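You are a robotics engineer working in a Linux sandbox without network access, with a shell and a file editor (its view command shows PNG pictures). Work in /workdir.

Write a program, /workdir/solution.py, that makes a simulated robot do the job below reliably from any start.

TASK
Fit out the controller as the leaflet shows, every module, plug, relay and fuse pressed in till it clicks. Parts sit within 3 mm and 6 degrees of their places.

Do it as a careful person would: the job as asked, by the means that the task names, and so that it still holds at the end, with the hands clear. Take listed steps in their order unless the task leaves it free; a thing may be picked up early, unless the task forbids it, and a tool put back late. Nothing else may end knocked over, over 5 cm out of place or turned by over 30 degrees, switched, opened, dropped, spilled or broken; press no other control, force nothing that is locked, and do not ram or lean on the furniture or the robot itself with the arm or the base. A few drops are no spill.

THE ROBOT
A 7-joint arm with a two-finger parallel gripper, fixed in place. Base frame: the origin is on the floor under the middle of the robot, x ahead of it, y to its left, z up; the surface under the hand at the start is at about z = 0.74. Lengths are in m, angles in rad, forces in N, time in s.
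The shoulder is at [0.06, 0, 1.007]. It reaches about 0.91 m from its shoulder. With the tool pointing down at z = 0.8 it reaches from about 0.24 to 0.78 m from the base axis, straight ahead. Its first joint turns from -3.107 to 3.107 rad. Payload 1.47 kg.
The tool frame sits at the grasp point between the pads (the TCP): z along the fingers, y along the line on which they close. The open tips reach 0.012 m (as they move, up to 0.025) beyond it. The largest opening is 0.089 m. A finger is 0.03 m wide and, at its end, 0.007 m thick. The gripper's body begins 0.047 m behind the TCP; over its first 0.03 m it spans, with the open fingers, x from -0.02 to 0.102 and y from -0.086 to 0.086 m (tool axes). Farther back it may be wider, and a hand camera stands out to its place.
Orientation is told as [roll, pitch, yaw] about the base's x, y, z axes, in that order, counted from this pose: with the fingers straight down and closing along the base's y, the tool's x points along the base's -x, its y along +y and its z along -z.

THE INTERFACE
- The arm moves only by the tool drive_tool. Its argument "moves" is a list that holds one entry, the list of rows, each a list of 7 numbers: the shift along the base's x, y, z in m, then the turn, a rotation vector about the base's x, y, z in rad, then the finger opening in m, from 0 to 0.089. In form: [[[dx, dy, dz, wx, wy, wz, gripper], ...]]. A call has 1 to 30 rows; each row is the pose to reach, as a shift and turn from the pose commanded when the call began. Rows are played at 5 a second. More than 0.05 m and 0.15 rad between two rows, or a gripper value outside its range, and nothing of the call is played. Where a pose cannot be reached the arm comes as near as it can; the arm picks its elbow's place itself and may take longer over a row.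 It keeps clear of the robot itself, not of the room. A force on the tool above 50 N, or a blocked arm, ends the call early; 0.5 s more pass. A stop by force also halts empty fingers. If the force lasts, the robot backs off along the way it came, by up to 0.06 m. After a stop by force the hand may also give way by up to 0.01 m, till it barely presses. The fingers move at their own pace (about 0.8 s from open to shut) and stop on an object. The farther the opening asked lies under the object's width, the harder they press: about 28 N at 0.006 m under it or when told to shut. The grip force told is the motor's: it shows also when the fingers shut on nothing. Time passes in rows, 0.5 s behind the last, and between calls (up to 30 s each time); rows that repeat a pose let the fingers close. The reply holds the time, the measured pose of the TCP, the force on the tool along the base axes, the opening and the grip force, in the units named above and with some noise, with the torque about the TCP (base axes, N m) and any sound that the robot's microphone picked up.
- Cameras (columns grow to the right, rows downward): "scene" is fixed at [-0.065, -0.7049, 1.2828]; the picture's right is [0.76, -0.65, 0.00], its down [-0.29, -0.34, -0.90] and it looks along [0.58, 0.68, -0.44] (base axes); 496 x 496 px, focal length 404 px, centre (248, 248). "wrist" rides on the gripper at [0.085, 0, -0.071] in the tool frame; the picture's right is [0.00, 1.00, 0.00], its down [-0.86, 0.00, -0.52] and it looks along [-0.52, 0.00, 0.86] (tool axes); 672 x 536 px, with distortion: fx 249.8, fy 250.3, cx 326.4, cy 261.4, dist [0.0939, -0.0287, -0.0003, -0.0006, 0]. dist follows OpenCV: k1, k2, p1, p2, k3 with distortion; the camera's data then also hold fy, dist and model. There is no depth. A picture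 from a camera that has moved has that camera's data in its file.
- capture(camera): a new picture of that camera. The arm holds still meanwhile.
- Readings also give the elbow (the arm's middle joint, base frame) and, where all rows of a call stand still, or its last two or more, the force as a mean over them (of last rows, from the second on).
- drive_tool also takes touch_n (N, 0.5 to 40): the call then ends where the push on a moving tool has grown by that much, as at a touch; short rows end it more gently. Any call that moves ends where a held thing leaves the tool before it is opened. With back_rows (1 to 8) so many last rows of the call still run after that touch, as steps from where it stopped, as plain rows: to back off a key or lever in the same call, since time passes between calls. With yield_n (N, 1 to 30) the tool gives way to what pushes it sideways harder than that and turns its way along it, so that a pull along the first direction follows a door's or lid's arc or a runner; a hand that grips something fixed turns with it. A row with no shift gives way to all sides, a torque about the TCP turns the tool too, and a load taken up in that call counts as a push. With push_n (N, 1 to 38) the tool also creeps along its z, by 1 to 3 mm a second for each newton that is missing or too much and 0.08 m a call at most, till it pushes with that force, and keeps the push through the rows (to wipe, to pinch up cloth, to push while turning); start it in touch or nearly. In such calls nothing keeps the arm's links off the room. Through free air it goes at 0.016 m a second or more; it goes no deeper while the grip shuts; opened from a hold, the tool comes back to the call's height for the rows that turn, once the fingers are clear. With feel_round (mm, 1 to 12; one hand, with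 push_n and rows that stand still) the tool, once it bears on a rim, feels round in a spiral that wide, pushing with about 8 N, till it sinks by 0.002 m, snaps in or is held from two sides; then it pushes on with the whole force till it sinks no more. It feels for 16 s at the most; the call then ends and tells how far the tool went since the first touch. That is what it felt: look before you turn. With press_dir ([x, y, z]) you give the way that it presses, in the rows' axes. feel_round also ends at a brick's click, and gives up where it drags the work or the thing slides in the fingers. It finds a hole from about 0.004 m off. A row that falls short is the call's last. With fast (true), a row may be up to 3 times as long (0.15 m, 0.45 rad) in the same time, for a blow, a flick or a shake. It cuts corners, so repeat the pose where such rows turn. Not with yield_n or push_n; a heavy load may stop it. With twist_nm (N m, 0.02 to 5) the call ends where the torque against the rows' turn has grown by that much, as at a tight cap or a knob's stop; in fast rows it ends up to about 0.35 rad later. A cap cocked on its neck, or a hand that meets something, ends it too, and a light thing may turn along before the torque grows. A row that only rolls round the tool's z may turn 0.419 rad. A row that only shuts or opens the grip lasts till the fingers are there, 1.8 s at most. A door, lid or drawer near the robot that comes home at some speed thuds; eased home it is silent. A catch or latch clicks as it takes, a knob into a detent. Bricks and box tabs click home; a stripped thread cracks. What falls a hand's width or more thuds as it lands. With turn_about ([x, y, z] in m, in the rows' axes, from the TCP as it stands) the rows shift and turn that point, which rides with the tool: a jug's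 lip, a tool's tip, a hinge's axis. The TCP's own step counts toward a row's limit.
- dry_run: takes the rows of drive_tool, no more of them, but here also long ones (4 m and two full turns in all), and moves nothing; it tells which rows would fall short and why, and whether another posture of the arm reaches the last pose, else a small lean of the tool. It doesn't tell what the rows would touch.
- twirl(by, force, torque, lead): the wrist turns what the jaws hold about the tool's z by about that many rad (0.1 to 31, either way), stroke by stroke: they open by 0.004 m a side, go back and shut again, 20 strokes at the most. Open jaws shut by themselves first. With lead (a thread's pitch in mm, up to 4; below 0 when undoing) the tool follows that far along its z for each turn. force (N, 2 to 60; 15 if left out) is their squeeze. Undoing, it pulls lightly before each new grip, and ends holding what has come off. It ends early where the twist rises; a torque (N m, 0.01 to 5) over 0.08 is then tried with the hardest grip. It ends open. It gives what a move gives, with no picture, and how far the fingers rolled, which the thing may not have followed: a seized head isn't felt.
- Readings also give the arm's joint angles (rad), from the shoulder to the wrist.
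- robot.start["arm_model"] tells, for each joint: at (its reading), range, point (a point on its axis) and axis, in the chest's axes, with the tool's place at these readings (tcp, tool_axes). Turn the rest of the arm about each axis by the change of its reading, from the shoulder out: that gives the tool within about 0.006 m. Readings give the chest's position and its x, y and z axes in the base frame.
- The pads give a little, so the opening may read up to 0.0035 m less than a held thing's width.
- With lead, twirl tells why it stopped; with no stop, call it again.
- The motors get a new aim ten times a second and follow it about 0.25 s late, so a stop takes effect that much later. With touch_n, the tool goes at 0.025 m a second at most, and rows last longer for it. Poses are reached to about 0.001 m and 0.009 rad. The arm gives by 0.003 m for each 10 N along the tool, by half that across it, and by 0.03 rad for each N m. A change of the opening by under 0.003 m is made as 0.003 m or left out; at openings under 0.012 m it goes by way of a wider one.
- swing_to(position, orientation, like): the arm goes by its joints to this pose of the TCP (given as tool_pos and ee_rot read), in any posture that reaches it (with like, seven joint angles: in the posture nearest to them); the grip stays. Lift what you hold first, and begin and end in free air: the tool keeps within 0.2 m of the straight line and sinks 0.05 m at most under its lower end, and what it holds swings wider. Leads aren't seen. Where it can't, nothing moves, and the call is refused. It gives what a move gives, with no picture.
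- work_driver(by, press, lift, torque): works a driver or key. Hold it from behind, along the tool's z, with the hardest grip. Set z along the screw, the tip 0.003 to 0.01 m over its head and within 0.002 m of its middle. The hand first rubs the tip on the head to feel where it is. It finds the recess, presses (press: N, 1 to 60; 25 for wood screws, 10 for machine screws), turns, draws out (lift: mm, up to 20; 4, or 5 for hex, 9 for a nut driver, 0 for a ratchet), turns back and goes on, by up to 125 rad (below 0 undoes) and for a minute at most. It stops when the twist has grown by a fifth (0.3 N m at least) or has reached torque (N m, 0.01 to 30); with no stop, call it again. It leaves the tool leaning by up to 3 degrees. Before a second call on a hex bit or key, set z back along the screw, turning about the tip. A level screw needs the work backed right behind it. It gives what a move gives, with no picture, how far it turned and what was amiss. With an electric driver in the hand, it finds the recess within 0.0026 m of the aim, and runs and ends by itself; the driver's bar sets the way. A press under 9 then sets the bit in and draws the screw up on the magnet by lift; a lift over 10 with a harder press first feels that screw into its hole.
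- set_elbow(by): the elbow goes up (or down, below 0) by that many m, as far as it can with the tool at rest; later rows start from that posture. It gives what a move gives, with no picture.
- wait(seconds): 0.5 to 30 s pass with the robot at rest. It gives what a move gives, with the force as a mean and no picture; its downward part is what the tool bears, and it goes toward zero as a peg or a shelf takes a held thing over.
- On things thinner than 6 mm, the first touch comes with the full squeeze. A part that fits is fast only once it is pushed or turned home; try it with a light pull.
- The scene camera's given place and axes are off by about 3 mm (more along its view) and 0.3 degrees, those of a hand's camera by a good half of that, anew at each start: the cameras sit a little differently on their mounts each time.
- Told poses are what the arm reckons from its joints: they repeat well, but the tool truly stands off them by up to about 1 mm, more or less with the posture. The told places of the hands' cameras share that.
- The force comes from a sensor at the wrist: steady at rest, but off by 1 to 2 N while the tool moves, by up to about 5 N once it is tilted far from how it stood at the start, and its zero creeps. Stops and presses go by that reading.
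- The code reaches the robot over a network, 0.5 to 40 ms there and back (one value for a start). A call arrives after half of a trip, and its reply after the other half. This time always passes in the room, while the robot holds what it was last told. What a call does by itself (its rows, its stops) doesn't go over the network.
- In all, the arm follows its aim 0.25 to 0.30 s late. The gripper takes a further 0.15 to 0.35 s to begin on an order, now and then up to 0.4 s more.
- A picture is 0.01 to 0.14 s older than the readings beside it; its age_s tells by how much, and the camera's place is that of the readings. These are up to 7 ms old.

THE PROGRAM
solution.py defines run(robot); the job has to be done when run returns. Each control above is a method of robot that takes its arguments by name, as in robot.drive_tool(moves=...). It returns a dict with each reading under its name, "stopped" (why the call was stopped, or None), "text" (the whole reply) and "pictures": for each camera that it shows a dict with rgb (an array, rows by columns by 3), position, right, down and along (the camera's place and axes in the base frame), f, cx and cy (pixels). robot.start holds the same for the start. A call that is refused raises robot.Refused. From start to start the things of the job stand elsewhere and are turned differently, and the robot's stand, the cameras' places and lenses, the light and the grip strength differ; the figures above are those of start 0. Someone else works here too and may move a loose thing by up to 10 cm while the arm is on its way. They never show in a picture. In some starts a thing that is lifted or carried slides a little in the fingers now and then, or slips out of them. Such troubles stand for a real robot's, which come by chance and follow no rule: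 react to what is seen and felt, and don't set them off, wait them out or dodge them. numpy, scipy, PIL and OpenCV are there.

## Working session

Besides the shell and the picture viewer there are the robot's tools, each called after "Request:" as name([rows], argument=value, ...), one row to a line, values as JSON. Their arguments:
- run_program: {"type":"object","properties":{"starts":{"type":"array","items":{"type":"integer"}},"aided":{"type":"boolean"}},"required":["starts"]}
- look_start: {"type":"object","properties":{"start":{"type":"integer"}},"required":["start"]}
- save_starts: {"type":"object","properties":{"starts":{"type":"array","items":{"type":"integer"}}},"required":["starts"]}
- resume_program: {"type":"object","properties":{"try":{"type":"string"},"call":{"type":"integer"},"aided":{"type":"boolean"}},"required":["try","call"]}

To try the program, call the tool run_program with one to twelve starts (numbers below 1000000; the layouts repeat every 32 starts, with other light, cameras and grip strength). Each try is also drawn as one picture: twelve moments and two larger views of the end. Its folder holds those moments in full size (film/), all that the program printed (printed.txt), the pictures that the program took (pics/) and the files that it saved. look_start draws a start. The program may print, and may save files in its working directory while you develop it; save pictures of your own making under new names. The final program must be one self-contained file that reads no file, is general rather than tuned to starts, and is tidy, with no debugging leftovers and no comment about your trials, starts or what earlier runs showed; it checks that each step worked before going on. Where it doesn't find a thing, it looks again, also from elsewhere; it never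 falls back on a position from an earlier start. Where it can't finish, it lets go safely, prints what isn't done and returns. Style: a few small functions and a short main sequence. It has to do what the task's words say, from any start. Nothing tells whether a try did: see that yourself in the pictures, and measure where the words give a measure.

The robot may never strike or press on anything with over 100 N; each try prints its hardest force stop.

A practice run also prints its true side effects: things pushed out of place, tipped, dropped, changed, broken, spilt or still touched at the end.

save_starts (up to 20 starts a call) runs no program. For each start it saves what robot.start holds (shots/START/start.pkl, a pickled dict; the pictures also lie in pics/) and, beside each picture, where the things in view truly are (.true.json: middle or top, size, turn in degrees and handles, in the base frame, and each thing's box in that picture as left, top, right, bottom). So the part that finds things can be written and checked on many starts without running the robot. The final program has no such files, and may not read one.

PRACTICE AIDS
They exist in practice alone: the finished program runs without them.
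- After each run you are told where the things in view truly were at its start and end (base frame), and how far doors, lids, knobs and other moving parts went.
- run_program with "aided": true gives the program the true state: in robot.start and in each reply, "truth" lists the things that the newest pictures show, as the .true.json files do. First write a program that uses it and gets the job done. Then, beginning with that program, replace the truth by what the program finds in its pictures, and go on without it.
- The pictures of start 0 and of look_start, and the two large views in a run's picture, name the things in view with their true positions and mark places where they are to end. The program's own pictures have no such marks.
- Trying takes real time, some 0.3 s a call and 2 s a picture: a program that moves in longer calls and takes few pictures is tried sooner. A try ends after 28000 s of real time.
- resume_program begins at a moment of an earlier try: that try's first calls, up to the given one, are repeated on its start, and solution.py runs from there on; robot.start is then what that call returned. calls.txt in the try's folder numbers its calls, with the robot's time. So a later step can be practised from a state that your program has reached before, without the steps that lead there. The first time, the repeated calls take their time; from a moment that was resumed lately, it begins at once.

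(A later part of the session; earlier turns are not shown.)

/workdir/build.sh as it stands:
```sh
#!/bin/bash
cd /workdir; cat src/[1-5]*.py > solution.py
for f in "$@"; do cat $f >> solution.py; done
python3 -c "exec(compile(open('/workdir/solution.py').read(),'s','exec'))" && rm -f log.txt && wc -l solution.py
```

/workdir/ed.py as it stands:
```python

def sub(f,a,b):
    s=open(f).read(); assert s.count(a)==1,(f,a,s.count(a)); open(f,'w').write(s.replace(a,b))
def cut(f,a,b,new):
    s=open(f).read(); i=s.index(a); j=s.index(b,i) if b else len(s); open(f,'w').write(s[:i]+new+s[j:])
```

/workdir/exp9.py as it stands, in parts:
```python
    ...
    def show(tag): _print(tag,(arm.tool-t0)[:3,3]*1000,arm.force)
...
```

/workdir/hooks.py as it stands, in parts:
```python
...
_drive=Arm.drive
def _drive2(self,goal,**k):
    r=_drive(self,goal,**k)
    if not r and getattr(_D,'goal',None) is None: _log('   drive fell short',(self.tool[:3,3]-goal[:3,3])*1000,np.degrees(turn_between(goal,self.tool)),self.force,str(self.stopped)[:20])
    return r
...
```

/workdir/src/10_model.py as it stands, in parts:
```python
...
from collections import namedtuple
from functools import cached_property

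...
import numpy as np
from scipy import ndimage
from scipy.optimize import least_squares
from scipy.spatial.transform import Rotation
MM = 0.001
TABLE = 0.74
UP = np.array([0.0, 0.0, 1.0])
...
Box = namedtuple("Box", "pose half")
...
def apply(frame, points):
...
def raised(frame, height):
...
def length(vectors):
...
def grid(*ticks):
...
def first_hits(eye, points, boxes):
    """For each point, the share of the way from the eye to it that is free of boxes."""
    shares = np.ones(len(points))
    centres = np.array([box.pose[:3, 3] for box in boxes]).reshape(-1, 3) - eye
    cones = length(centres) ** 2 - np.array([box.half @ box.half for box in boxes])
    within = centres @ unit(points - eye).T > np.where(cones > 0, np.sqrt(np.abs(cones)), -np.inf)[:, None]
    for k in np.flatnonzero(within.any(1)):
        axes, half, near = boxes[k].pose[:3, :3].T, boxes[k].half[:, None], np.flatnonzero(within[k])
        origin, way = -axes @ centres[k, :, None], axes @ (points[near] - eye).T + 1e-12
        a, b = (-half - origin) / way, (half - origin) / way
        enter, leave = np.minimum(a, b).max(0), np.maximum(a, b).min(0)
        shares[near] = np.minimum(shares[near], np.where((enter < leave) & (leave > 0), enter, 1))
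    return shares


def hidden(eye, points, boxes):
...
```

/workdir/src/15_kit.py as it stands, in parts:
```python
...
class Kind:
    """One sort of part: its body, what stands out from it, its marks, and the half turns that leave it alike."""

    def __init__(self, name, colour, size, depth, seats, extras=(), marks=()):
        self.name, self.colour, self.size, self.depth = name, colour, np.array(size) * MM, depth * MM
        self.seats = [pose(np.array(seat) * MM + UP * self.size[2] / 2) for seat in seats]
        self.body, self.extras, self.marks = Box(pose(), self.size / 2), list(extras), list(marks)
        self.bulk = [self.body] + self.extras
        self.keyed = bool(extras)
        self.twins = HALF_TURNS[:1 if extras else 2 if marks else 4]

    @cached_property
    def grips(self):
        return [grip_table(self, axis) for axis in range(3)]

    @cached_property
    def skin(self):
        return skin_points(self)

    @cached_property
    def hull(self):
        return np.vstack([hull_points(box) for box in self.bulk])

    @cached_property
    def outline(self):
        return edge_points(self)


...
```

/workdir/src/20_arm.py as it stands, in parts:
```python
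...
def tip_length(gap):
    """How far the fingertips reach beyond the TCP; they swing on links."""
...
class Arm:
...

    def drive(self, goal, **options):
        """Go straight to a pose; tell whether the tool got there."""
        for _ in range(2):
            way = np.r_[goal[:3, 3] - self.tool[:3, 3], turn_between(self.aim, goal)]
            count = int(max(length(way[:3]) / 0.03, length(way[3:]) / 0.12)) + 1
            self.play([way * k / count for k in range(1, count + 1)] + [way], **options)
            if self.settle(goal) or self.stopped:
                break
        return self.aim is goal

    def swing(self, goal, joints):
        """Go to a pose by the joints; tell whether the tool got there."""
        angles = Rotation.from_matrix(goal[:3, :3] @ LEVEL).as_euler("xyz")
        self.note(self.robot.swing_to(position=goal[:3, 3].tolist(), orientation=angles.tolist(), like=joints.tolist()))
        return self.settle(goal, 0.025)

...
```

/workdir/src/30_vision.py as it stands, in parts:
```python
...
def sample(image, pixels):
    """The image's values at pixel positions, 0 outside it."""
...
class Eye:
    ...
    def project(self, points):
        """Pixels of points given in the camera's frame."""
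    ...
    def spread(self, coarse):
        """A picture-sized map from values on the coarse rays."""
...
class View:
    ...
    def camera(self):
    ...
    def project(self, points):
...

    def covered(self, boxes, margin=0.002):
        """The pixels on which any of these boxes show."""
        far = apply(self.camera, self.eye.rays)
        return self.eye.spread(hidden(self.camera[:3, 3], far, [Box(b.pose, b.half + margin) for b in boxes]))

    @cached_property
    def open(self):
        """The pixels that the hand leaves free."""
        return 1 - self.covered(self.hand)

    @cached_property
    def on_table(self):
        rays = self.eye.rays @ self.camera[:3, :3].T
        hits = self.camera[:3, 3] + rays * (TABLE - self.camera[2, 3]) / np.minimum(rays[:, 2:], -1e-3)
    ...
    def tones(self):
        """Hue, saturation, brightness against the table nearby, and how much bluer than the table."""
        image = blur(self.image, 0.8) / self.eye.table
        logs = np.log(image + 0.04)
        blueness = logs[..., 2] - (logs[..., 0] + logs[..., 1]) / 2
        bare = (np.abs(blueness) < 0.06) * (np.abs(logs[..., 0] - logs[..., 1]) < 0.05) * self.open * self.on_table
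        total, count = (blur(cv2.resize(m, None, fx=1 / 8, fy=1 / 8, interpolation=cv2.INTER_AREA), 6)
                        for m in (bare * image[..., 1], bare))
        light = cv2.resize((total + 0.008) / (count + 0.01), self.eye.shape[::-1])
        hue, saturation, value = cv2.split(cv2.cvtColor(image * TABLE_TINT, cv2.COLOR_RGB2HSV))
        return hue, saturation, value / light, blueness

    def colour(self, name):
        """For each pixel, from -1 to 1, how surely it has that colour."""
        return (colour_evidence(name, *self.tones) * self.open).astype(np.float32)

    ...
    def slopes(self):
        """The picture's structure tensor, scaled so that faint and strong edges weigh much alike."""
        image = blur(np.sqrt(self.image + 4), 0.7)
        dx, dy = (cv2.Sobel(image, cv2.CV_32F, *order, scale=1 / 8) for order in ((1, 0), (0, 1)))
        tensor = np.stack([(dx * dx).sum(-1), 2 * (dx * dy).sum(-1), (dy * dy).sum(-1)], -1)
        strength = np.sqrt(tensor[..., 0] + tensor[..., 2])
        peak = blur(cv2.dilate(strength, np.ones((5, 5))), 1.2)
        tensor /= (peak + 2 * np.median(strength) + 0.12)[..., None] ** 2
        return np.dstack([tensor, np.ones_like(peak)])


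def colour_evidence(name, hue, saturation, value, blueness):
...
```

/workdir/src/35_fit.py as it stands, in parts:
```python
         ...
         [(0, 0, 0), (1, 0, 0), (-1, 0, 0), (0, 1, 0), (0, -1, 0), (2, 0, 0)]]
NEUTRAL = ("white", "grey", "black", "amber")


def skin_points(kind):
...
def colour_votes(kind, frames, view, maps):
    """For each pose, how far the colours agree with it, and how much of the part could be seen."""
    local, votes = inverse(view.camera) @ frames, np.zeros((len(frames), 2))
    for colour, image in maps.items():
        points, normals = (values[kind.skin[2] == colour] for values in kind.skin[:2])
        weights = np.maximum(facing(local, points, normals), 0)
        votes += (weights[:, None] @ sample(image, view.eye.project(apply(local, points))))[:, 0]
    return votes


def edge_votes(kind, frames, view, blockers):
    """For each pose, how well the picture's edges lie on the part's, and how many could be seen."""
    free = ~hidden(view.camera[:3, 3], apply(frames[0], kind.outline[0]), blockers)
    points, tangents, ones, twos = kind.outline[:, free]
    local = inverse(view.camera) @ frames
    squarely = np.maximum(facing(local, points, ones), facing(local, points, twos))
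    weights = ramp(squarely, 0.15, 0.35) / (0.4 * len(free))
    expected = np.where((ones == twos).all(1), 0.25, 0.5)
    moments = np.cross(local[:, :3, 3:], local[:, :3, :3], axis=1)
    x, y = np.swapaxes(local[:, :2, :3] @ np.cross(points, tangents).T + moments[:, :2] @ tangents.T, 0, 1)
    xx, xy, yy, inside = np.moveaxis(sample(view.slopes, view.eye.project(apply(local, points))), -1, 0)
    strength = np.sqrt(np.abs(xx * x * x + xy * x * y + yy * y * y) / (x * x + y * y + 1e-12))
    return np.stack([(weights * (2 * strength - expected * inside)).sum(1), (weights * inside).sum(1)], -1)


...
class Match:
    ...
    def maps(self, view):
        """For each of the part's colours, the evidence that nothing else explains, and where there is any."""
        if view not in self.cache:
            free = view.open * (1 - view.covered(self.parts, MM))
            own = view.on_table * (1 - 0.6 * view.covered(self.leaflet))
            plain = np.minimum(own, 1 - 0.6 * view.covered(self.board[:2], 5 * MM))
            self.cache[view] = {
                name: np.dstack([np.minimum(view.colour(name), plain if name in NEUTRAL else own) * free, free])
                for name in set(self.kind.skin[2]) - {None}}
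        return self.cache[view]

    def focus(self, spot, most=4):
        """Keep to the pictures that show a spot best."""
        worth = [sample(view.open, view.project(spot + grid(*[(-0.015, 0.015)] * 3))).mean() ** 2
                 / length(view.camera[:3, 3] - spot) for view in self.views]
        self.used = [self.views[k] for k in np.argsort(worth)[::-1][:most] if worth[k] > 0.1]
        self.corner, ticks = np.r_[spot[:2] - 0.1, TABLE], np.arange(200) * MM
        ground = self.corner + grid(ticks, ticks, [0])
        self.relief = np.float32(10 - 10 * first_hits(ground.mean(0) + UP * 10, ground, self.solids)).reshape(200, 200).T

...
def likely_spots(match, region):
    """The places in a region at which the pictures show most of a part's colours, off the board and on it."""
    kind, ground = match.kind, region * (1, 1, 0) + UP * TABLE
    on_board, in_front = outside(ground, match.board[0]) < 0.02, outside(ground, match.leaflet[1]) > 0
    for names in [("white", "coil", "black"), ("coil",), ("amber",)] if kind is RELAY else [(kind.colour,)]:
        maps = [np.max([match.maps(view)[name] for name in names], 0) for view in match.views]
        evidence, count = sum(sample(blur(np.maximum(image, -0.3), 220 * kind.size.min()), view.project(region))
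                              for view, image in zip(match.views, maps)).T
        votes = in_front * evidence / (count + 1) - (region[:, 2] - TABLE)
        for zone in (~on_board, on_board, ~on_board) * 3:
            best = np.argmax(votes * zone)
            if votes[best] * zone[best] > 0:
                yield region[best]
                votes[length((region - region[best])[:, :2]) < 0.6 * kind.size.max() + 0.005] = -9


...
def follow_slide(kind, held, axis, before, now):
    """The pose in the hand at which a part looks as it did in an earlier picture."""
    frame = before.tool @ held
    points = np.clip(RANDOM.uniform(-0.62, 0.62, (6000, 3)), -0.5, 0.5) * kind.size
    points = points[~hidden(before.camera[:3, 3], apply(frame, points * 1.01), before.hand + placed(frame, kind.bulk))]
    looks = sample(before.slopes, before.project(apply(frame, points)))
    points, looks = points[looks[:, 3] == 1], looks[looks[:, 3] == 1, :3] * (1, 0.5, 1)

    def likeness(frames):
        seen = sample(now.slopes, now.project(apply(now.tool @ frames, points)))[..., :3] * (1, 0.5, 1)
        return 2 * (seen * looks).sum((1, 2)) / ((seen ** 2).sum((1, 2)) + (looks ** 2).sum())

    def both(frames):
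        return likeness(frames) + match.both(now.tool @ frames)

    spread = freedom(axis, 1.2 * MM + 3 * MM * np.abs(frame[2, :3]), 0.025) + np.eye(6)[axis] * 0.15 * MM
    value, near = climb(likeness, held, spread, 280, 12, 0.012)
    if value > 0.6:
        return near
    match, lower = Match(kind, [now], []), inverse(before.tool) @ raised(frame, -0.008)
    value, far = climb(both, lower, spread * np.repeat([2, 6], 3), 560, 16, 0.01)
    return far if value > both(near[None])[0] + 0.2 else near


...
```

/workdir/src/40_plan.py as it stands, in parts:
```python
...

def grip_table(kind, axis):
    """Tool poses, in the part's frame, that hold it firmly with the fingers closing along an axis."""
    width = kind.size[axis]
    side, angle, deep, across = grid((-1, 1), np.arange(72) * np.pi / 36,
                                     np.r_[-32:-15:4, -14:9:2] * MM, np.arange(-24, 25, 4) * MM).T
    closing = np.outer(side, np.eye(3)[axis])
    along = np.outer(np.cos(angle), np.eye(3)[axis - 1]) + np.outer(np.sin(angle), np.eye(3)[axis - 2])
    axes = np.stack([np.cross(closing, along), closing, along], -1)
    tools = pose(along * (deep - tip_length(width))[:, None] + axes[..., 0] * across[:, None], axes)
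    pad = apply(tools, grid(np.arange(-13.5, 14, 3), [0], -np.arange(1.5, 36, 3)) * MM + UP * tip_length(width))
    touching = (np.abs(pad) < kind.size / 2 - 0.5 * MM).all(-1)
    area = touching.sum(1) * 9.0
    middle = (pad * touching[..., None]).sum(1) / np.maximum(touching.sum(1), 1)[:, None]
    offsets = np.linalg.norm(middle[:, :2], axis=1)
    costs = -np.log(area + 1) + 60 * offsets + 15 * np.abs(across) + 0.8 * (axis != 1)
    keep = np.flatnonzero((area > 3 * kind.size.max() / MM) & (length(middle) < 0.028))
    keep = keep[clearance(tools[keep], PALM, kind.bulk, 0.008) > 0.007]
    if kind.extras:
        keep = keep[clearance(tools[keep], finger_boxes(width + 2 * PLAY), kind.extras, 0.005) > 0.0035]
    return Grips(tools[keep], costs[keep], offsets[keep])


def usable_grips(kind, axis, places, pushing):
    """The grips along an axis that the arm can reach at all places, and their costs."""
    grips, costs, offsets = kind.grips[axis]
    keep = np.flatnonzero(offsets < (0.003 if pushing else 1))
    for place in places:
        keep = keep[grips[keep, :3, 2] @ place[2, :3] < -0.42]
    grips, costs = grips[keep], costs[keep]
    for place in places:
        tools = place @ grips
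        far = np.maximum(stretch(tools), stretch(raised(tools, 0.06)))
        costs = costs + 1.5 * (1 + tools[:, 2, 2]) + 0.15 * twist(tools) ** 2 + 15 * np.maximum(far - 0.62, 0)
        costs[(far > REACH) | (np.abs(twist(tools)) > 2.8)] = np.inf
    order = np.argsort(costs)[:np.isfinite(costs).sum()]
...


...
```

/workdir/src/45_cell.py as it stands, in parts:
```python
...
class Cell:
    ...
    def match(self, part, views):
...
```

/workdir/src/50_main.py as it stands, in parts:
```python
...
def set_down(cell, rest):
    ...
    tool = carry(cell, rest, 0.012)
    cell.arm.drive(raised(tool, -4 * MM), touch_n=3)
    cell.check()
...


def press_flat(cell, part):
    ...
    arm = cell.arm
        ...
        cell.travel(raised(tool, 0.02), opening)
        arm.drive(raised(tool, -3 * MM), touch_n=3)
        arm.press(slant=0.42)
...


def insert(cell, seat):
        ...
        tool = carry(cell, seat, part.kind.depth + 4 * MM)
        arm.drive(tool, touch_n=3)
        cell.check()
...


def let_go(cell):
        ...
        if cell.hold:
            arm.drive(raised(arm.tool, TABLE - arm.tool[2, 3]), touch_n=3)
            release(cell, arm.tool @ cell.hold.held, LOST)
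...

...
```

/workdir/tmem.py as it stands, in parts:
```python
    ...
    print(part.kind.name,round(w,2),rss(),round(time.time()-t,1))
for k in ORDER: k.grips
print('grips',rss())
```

```bash
cd /workdir && export OMP_NUM_THREADS=1 OPENBLAS_NUM_THREADS=1 && mkdir -p old/v4 && cp src/* old/v4/ && python3 - <<'E'
from ed import *
f='src/10_model.py'
sub(f,'from scipy import ndimage\n','')
sub(f,'from functools import cached_property','from functools import cached_property, lru_cache')
sub(f,'''    shares = np.ones(len(points))
    centres =''','''    if len(points) > 12000:
        return np.concatenate([first_hits(eye, batch, boxes) for batch in np.array_split(points, 8)])
    shares = np.ones(len(points))
    centres =''')
f='src/15_kit.py'
sub(f,'''    @cached_property
    def grips(self):
        return [grip_table(self, axis) for axis in range(3)]

''','')
f='src/40_plan.py'
sub(f,'def grip_table(','@lru_cache(6)\ndef grip_table(')
sub(f,'kind.grips[axis]','grip_table(kind, axis)')
cut(f,'    pad = apply(tools,','    offsets = np.linalg','''    pad = grid(np.arange(-13.5, 14, 3), [0], -np.arange(1.5, 36, 3)) * MM + UP * tip_length(width)
    count, total = np.zeros(len(tools)), np.zeros((len(tools), 3))
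    for point in pad:
        places = tools[:, :3, :3] @ point + tools[:, :3, 3]
        touching = (np.abs(places) < kind.size / 2 - 0.5 * MM).all(1)
        count, total = count + touching, total + places * touching[:, None]
    area, middle = 9 * count, total / np.maximum(count, 1)[:, None]
''')
f='src/30_vision.py'
sub(f,'''    def covered(self, boxes, margin=0.002):
        """The pixels on which any of these boxes show."""
        far = apply(self.camera, self.eye.rays)
        return self.eye.spread(hidden(self.camera[:3, 3], far, [Box(b.pose, b.half + margin) for b in boxes]))

    @cached_property
    def open(self):
        """The pixels that the hand leaves free."""
        return 1 - self.covered(self.hand)

    @cached_property
    def on_table(self):
''','''    def covered(self, boxes, margin=0.002):
        """The pixels on which any of these boxes show."""
        far = apply(self.camera, self.eye.rays)
        return self.eye.spread(hidden(self.camera[:3, 3], far, [Box(b.pose, b.half + margin) for b in boxes]))

    @cached_property
    def open(self):
        """The pixels that the hand leaves free."""
        return 1 - self.covered(self.hand)

    @property
    def on_table(self):
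''')
sub(f,"        return hue, saturation, value / light, blueness\n","        return np.float16([hue, saturation, value / light, blueness])\n")
sub(f,"colour_evidence(name, *self.tones)","colour_evidence(name, *np.float32(self.tones))")
sub(f,'''        return np.dstack([tensor, np.ones_like(peak)])
''','''        return np.int16(np.dstack([tensor, np.ones_like(peak)]) * 4096)

    def slopes_at(self, pixels):
        """The tensor's three terms at some pixels, and whether these lie within the picture."""
        return sample(self.slopes, pixels) / np.float32(4096)
''')
f='src/35_fit.py'
sub(f,"sample(view.slopes, view.eye.project(apply(local, points)))","view.slopes_at(view.eye.project(apply(local, points)))")
sub(f,"sample(before.slopes, before.project(apply(frame, points)))","before.slopes_at(before.project(apply(frame, points)))")
sub(f,"sample(now.slopes, now.project(apply(now.tool @ frames, points)))","now.slopes_at(now.project(apply(now.tool @ frames, points)))")
sub(f,'''NEUTRAL = ("white", "grey", "black", "amber")
''','''NEUTRAL = ("white", "grey", "black", "amber")
TALLY = np.float32([[1, 1], [-1, 1]]) / 255
''')
sub(f,'''[:, 0]
    return votes
''','''[:, 0]
    return votes @ TALLY
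''')
cut(f,'''        """For each of the part's colours, the evidence''','    def focus(','''        """For each of the part's colours, the votes for it and against it in what nothing else explains."""
        if view not in self.cache:
            free = view.open * (1 - view.covered(self.parts, MM)) * 127.5
            own = view.on_table * (1 - 0.6 * view.covered(self.leaflet))
            plain = np.minimum(own, 1 - 0.6 * view.covered(self.board[:2], 5 * MM))
            self.cache[view] = {}
            for name in set(self.kind.skin[2]) - {None}:
                evidence = np.clip(view.colour(name), -1, plain if name in NEUTRAL else own)
                self.cache[view][name] = np.uint8(np.dstack([free * (1 + evidence), free * (1 - evidence)]) + 0.5)
        return self.cache[view]

''')
sub(f,'''        maps = [np.max([match.maps(view)[name] for name in names], 0) for view in match.views]
''','''        maps = (np.max([match.maps(view)[name] @ TALLY for name in names], 0) for view in match.views)
''')
E
sed -i 's/for k in ORDER: k.grips/for k in ORDER: [grip_table(k,a) for a in range(3)]/' tmem.py; python3 tmem.py 024_start74 | tr '\n' ';'
```

```text
start (94, 96);views (117, 117);power module 0.67 (228, 230) 1.2;processor module 0.69 (242, 242) 0.8;input module 0.65 (245, 245) 0.8;output module 0.75 (245, 245) 1.1;analogue module 0.75 (245, 245) 0.7;bus module 0.75 (245, 245) 0.8;supply plug 0.64 (245, 245) 0.7;memory key 0.66 (245, 245) 0.6;blue plug 0.85 (245, 245) 0.6;red plug 0.83 (245, 245) 0.7;yellow plug 0.86 (237, 247) 0.8;green plug 0.72 (237, 247) 0.8;relay 0.7 (249, 278) 0.9;relay 0.64 (249, 278) 0.8;relay 0.71 (249, 278) 0.8;relay 0.68 (249, 278) 0.8;relay 0.65 (237, 278) 1.7;1 A fuse 0.63 (242, 278) 0.7;2 A fuse 0.6 (242, 278) 0.7;4 A fuse 0.65 (242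, 278) 0.7;grips (281, 305);
```

```bash
cd /workdir && grep -ho "limit at [0-9]* N" runs/*/log.txt | sort | uniq -c; grep -l "limit at" runs/*/log.txt | tr '\n' ' '; grep -n "limit" runs/024_start7[247]/calls.txt | cut -c1-400; cat runs/024*/log.txt runs/022*/log.txt | grep -B1 "feel_round" | grep "fell short" | sed 's/.*fell short //; s/[][]/ /g' | awk '{print int($3)}' | sort -n | uniq -c | tr '\n' ';'
```

```text
      4 limit at 50 N
runs/017_start6/log.txt runs/024_start72/log.txt runs/024_start74/log.txt runs/024_start77/log.txt       1 3;      3 4;     21 5;     96 6;    191 7;     86 8;      6 9;      1 11;
```

```bash
cd /workdir && for s in 68 71 72 73 76; do echo == $s; grep -B5 -A7 "squarely" runs/024_start$s/log.txt | sed 's/  */ /g; s/region [^]]*]//' | cut -c1-170; done
```

```text
== 68
[829|740|p84] drive fell short [ 0.8 -0.3 4.4] [ 0.1 -0.1 0.2] [-0.1 0.3 0.1] stopped in row 2: th
[833|744|p84] press {'slant': 0.42} snaps 0 went [ 0. 0.5 -0.4] [1.1 0.3 3.1]
[834|745|p84] MOVE relay seat from [404.1 391.4 758.8] yaw12 up[0.0, 0.0, 1.0] axis 1 lean 5 twist 0.7 tip [ 0.3 0. -4. ]
[839|748|p85] refine relay [0.65, 0.88] moved [-0.2 -0.1 0.1] ERR[-0.1 -0.7 0.9] dyaw2 tilt0 
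[845|753|p86] held (array([ 0.5, -1.8, 0. ]), [-0.31, -0.05], ' ERR[17.4 48.6 0.9] dyaw-3 tilt0')
[847|754|p86] PRINT relay: the fingers did not shut on it squarely
[848|755|p86] EXAMINE relay lost
[863|767|p89] find relay [87, 88, 89]  0.63 [387.1 340.3 758. ] yaw-162 up[0.0, 0.0, 1.0] ERR[ 0.1 -0.7 0. ] dyaw-180 tilt0
[863|768|p89] refine relay [0.52, 0.82] moved [0.1 0. 0.8] ERR[ 0.2 -0.7 0.8] dyaw-0 tilt0 
[863|768|p89] EXAMINE relay doubtful
[879|779|p92] find relay [90, 91, 92]  0.67 [387. 340.2 758. ] yaw-161 up[0.0, 0.0, 1.0] ERR[-0. -0.8 0. ] dyaw-179 tilt0
[879|780|p92] refine relay [0.56, 0.87] moved [ 0. -0. 0.7] ERR[-0. -0.8 0.7] dyaw1 tilt0 
[879|780|p92] MOVE relay seat from [387. 340.2 758.7] yaw19 up[0.0, 0.0, 1.0] axis 1 lean 5 twist 0.5 tip [ 0.3 0. -4. ]
== 71
[666|597|p76] press {'slant': 0.42} snaps 0 went [ 0.1 0.1 -0.3] [-0.7 0.4 4.1]
[668|599|p76] MOVE relay seat from [452.1 176.9 758.3] yaw-30 up[0.0, 0.0, 1.0] axis 1 lean 5 twist 1.0 tip [ 0.3 0. -4. ]
[673|602|p77] refine relay [0.59, 0.82] moved [-0.3 0.1 0.2] ERR[25.6 89. 0.5] dyaw57 tilt0 
[673|602|p77] refine relay [0.59, 0.82] moved [-0. -0.3 0. ] ERR[1.1 0.6 0.4] dyaw3 tilt0 
[679|607|p78] held (array([ 0.2, 0.4, -0. ]), [-0.31, -0.11], ' ERR[77.4 40. 0.4] dyaw-20 tilt0')
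[681|608|p78] PRINT relay: the fingers did not shut on it squarely
[682|608|p78] EXAMINE relay lost
[697|620|p81] find relay [79, 80, 81]  0.58 [375.9 137.4 758. ] yaw172 up[0.0, 0.0, 1.0] ERR[0.9 0.4 0. ] dyaw-179 tilt0
[697|621|p81] refine relay [0.55, 0.76] moved [ 0.2 -0. 0.1] ERR[-0. 1.3 0.3] dyaw-1 tilt0 
[697|621|p81] refine relay [0.51, 0.82] moved [ 0.1 -0.3 0.1] ERR[ 17.7 -129.3 0.6] dyaw35 tilt0 
[697|621|p81] refine relay [0.45, 0.76] moved [-0.1 0. 0.1] ERR[0.8 0.4 0.1] dyaw0 tilt0 
[697|621|p81] EXAMINE relay doubtful
[714|633|p84] find relay [82, 83, 84]  0.71 [376. 137.3 758. ] yaw172 up[0.0, 0.0, 1.0] ERR[1. 0.3 0. ] dyaw-179 tilt0
== 72
[591|560|p57] drive fell short [0.1 0.2 4.8] [-0. -0.1 -0.1] [-0.8 0.7 0.9] stopped in row 2: th
[594|564|p57] press {'slant': 0.42} snaps 0 went [ 0.1 -0.1 -0.1] [-2.2 0.3 4.1]
[596|564|p57] MOVE relay seat from [452.6 129.7 758.2] yaw-6 up[0.0, 0.0, 1.0] axis 1 lean 5 twist 0.4 tip [ 0.3 0. -4. ]
[599|568|p58] refine relay [0.61, 0.78] moved [ 0.4 -0.1 0.2] ERR[-86. -2.4 -17.6] dyaw-4 tilt0 
[605|572|p59] held (array([ 0.1, 0.9, -0. ]), [-0.32, -0.08], ' ERR[-86. -1.5 -17.6] dyaw-4 tilt0')
[606|573|p59] PRINT relay: the fingers did not shut on it squarely
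[608|574|p59] EXAMINE relay lost
[623|586|p62] find relay [60, 61, 62]  0.58 [405.4 153.5 758. ] yaw-13 up[0.0, 0.0, 1.0] ERR[-133.6 21.5 -18. ] dyaw-13 tilt0
[623|586|p62] refine relay [0.48, 0.73] moved [ 0.3 -0.5 0.2] ERR[1.4 0.8 0.5] dyaw1 tilt0 
[623|586|p62] refine relay [0.43, 0.76] moved [ 0. -0.1 0.2] ERR[-133.6 21.4 -17.8] dyaw-13 tilt0 
[623|586|p62] refine 2 A fuse [0.76, 0.56] moved [ 1.2 0.8 -1.2] 
[623|586|p62] EXAMINE relay doubtful
[639|599|p65] find relay [63, 64, 65]  0.67 [405.1 153.3 758. ] yaw165 up[0.0, 0.0, 1.0] ERR[-133.9 21.3 -18. ] dyaw165 tilt0
== 73
[389|384|p40] press {'slant': 0.42} snaps 0 went [-0.4 0.2 -0.3] [ 1.6 -0.8 3.3]
[391|386|p40] MOVE supply plug seat from [ 466.6 -188.6 753. ] yaw-22 up[0.0, 0.0, 1.0] axis 1 lean 0 twist -0.1 tip [0. 0. 0.]
[395|389|p41] refine supply plug [0.8, 0.83] moved [ 0. 0. -0.] ERR[ 0.6 -0.6 -0. ] dyaw0 tilt0 
[395|390|p41] refine relay [0.53, 0.79] moved [-0.3 -0.3 -0. ] ERR[ 0.1 -1.7 -0. ] dyaw2 tilt0 
[401|393|p42] held (array([-0.5, -1.3, -0. ]), [-0.33, -0.15], ' ERR[ 27.1 -73.9 -0. ] dyaw-11 tilt0')
[402|394|p42] PRINT supply plug: the fingers did not shut on it squarely
[404|394|p42] EXAMINE supply plug lost
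[420|406|p45] find supply plug [43, 44, 45]  0.75 [ 439.8 -116.6 753. ] yaw-11 up[0.0, 0.0, 1.0] ERR[ 0.8 -0.6 0. ] dyaw0 tilt0
[420|406|p45] refine supply plug [0.81, 0.69] moved [-0.1 -0. -0.2] ERR[ 0.7 -0.6 -0.2] dyaw0 tilt0 
[420|406|p45] refine red plug [0.66, 0.82] moved [ 0.1 0.3 -0.2] ERR[ 0.9 -0.8 -0.2] dyaw0 tilt0 
[420|407|p45] refine yellow plug [0.9, 0.8] moved [ 0.5 -0.1 -0.3] ERR[ 1. -0.4 -0.3] dyaw0 tilt0 
[420|407|p45] refine relay [0.57, 0.77] moved [0.6 0.2 0. ] ERR[ 0.7 -1.5 0. ] dyaw1 tilt0 
[420|407|p45] refine relay [0.51, 0.82] moved [ 0. -0. 0.1] ERR[ 0.6 -1.5 0.1] dyaw1 tilt0 
== 76
[506|478|p49] press {'slant': 0.42} snaps 0 went [-0.4 0. -0.2] [-0.2 -0.8 3.6]
[507|479|p49] MOVE yellow plug seat from [ 470.7 -221.2 752.5] yaw10 up[0.0, 0.0, 1.0] axis 1 lean 0 twist -0.7 tip [-0. 0. -2.]
[511|482|p50] refine yellow plug [0.86, 0.94] moved [-0.1 -0.3 0. ] ERR[-0.4 -0.5 -0.5] dyaw-0 tilt0 
[511|482|p50] refine relay [0.5, 0.74] moved [-0.2 0.8 -0.1] ERR[-0.5 0.2 -0.2] dyaw-2 tilt0 
[517|486|p51] held (array([ 0.1, -0.6, -0. ]), [-0.44, -0.16], ' ERR[31.7 61. -0.5] dyaw-8 tilt0')
[519|487|p51] PRINT yellow plug: the fingers did not shut on it squarely
[520|487|p51] EXAMINE yellow plug lost
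[537|500|p54] find yellow plug [52, 53, 54]  0.78 [ 439.4 -282.9 753. ] yaw-162 up[0.0, 0.0, 1.0] ERR[0.4 0.1 0. ] dyaw179 tilt0
[537|500|p54] refine yellow plug [0.68, 0.88] moved [-0.1 -0.1 0. ] ERR[ 0.3 -0. 0. ] dyaw-0 tilt0 
[537|500|p54] refine relay [0.56, 0.92] moved [ 0.1 -0.1 0. ] ERR[ 0.5 -0.2 0. ] dyaw1 tilt0 
[537|500|p54] refine relay [0.48, 0.84] moved [ 0.8 -0.4 0.4] ERR[ 0.3 -0.2 0.2] dyaw1 tilt0 
[537|500|p54] refine 1 A fuse [0.61, 0.77] moved [-0.2 0.3 0.2] 
[537|501|p54] refine 4 A fuse [0.58, 0.81] moved [ 0.5 0.6 -0.4] 
```

```bash
cd /workdir && export OMP_NUM_THREADS=1 OPENBLAS_NUM_THREADS=1 && python3 - <<'E'
from ed import *
f='src/20_arm.py'
sub(f,'''    def drive(self, goal, **options):
        """Go straight to a pose; tell whether the tool got there."""
''','''    def drive(self, goal, step=0.03, **options):
        """Go straight to a pose; tell whether the tool got there."""
''')
sub(f,"count = int(max(length(way[:3]) / 0.03, length(way[3:]) / 0.12)) + 1","count = min(int(max(length(way[:3]) / step, length(way[3:]) / 0.12)) + 1, 29)")
sub(f,'''    def swing(self, goal, joints):''','''    def touch(self, goal):
        """Go gently towards a pose until something is touched."""
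        self.drive(goal, 0.002, touch_n=3)

    def swing(self, goal, joints):''')
f='src/50_main.py'
sub(f,"cell.arm.drive(raised(tool, -4 * MM), touch_n=3)","cell.arm.touch(raised(tool, -4 * MM))")
sub(f,"arm.drive(raised(tool, -3 * MM), touch_n=3)","arm.touch(raised(tool, -3 * MM))")
sub(f,"arm.drive(tool, touch_n=3)","arm.touch(tool)")
sub(f,"arm.drive(raised(arm.tool, TABLE - arm.tool[2, 3]), touch_n=3)","arm.touch(raised(arm.tool, TABLE - arm.tool[2, 3]))")
sub('hooks.py',"def _drive2(self,goal,**k):\n    r=_drive(self,goal,**k)","def _drive2(self,goal,*a,**k):\n    r=_drive(self,goal,*a,**k)")
E
./build.sh hooks.py; (for i in $(seq 1 400); do free -m | awk '/Mem/{print $3}'; sleep 4; done > mem.log 2>&1 &)
```

```text
1451 solution.py
```

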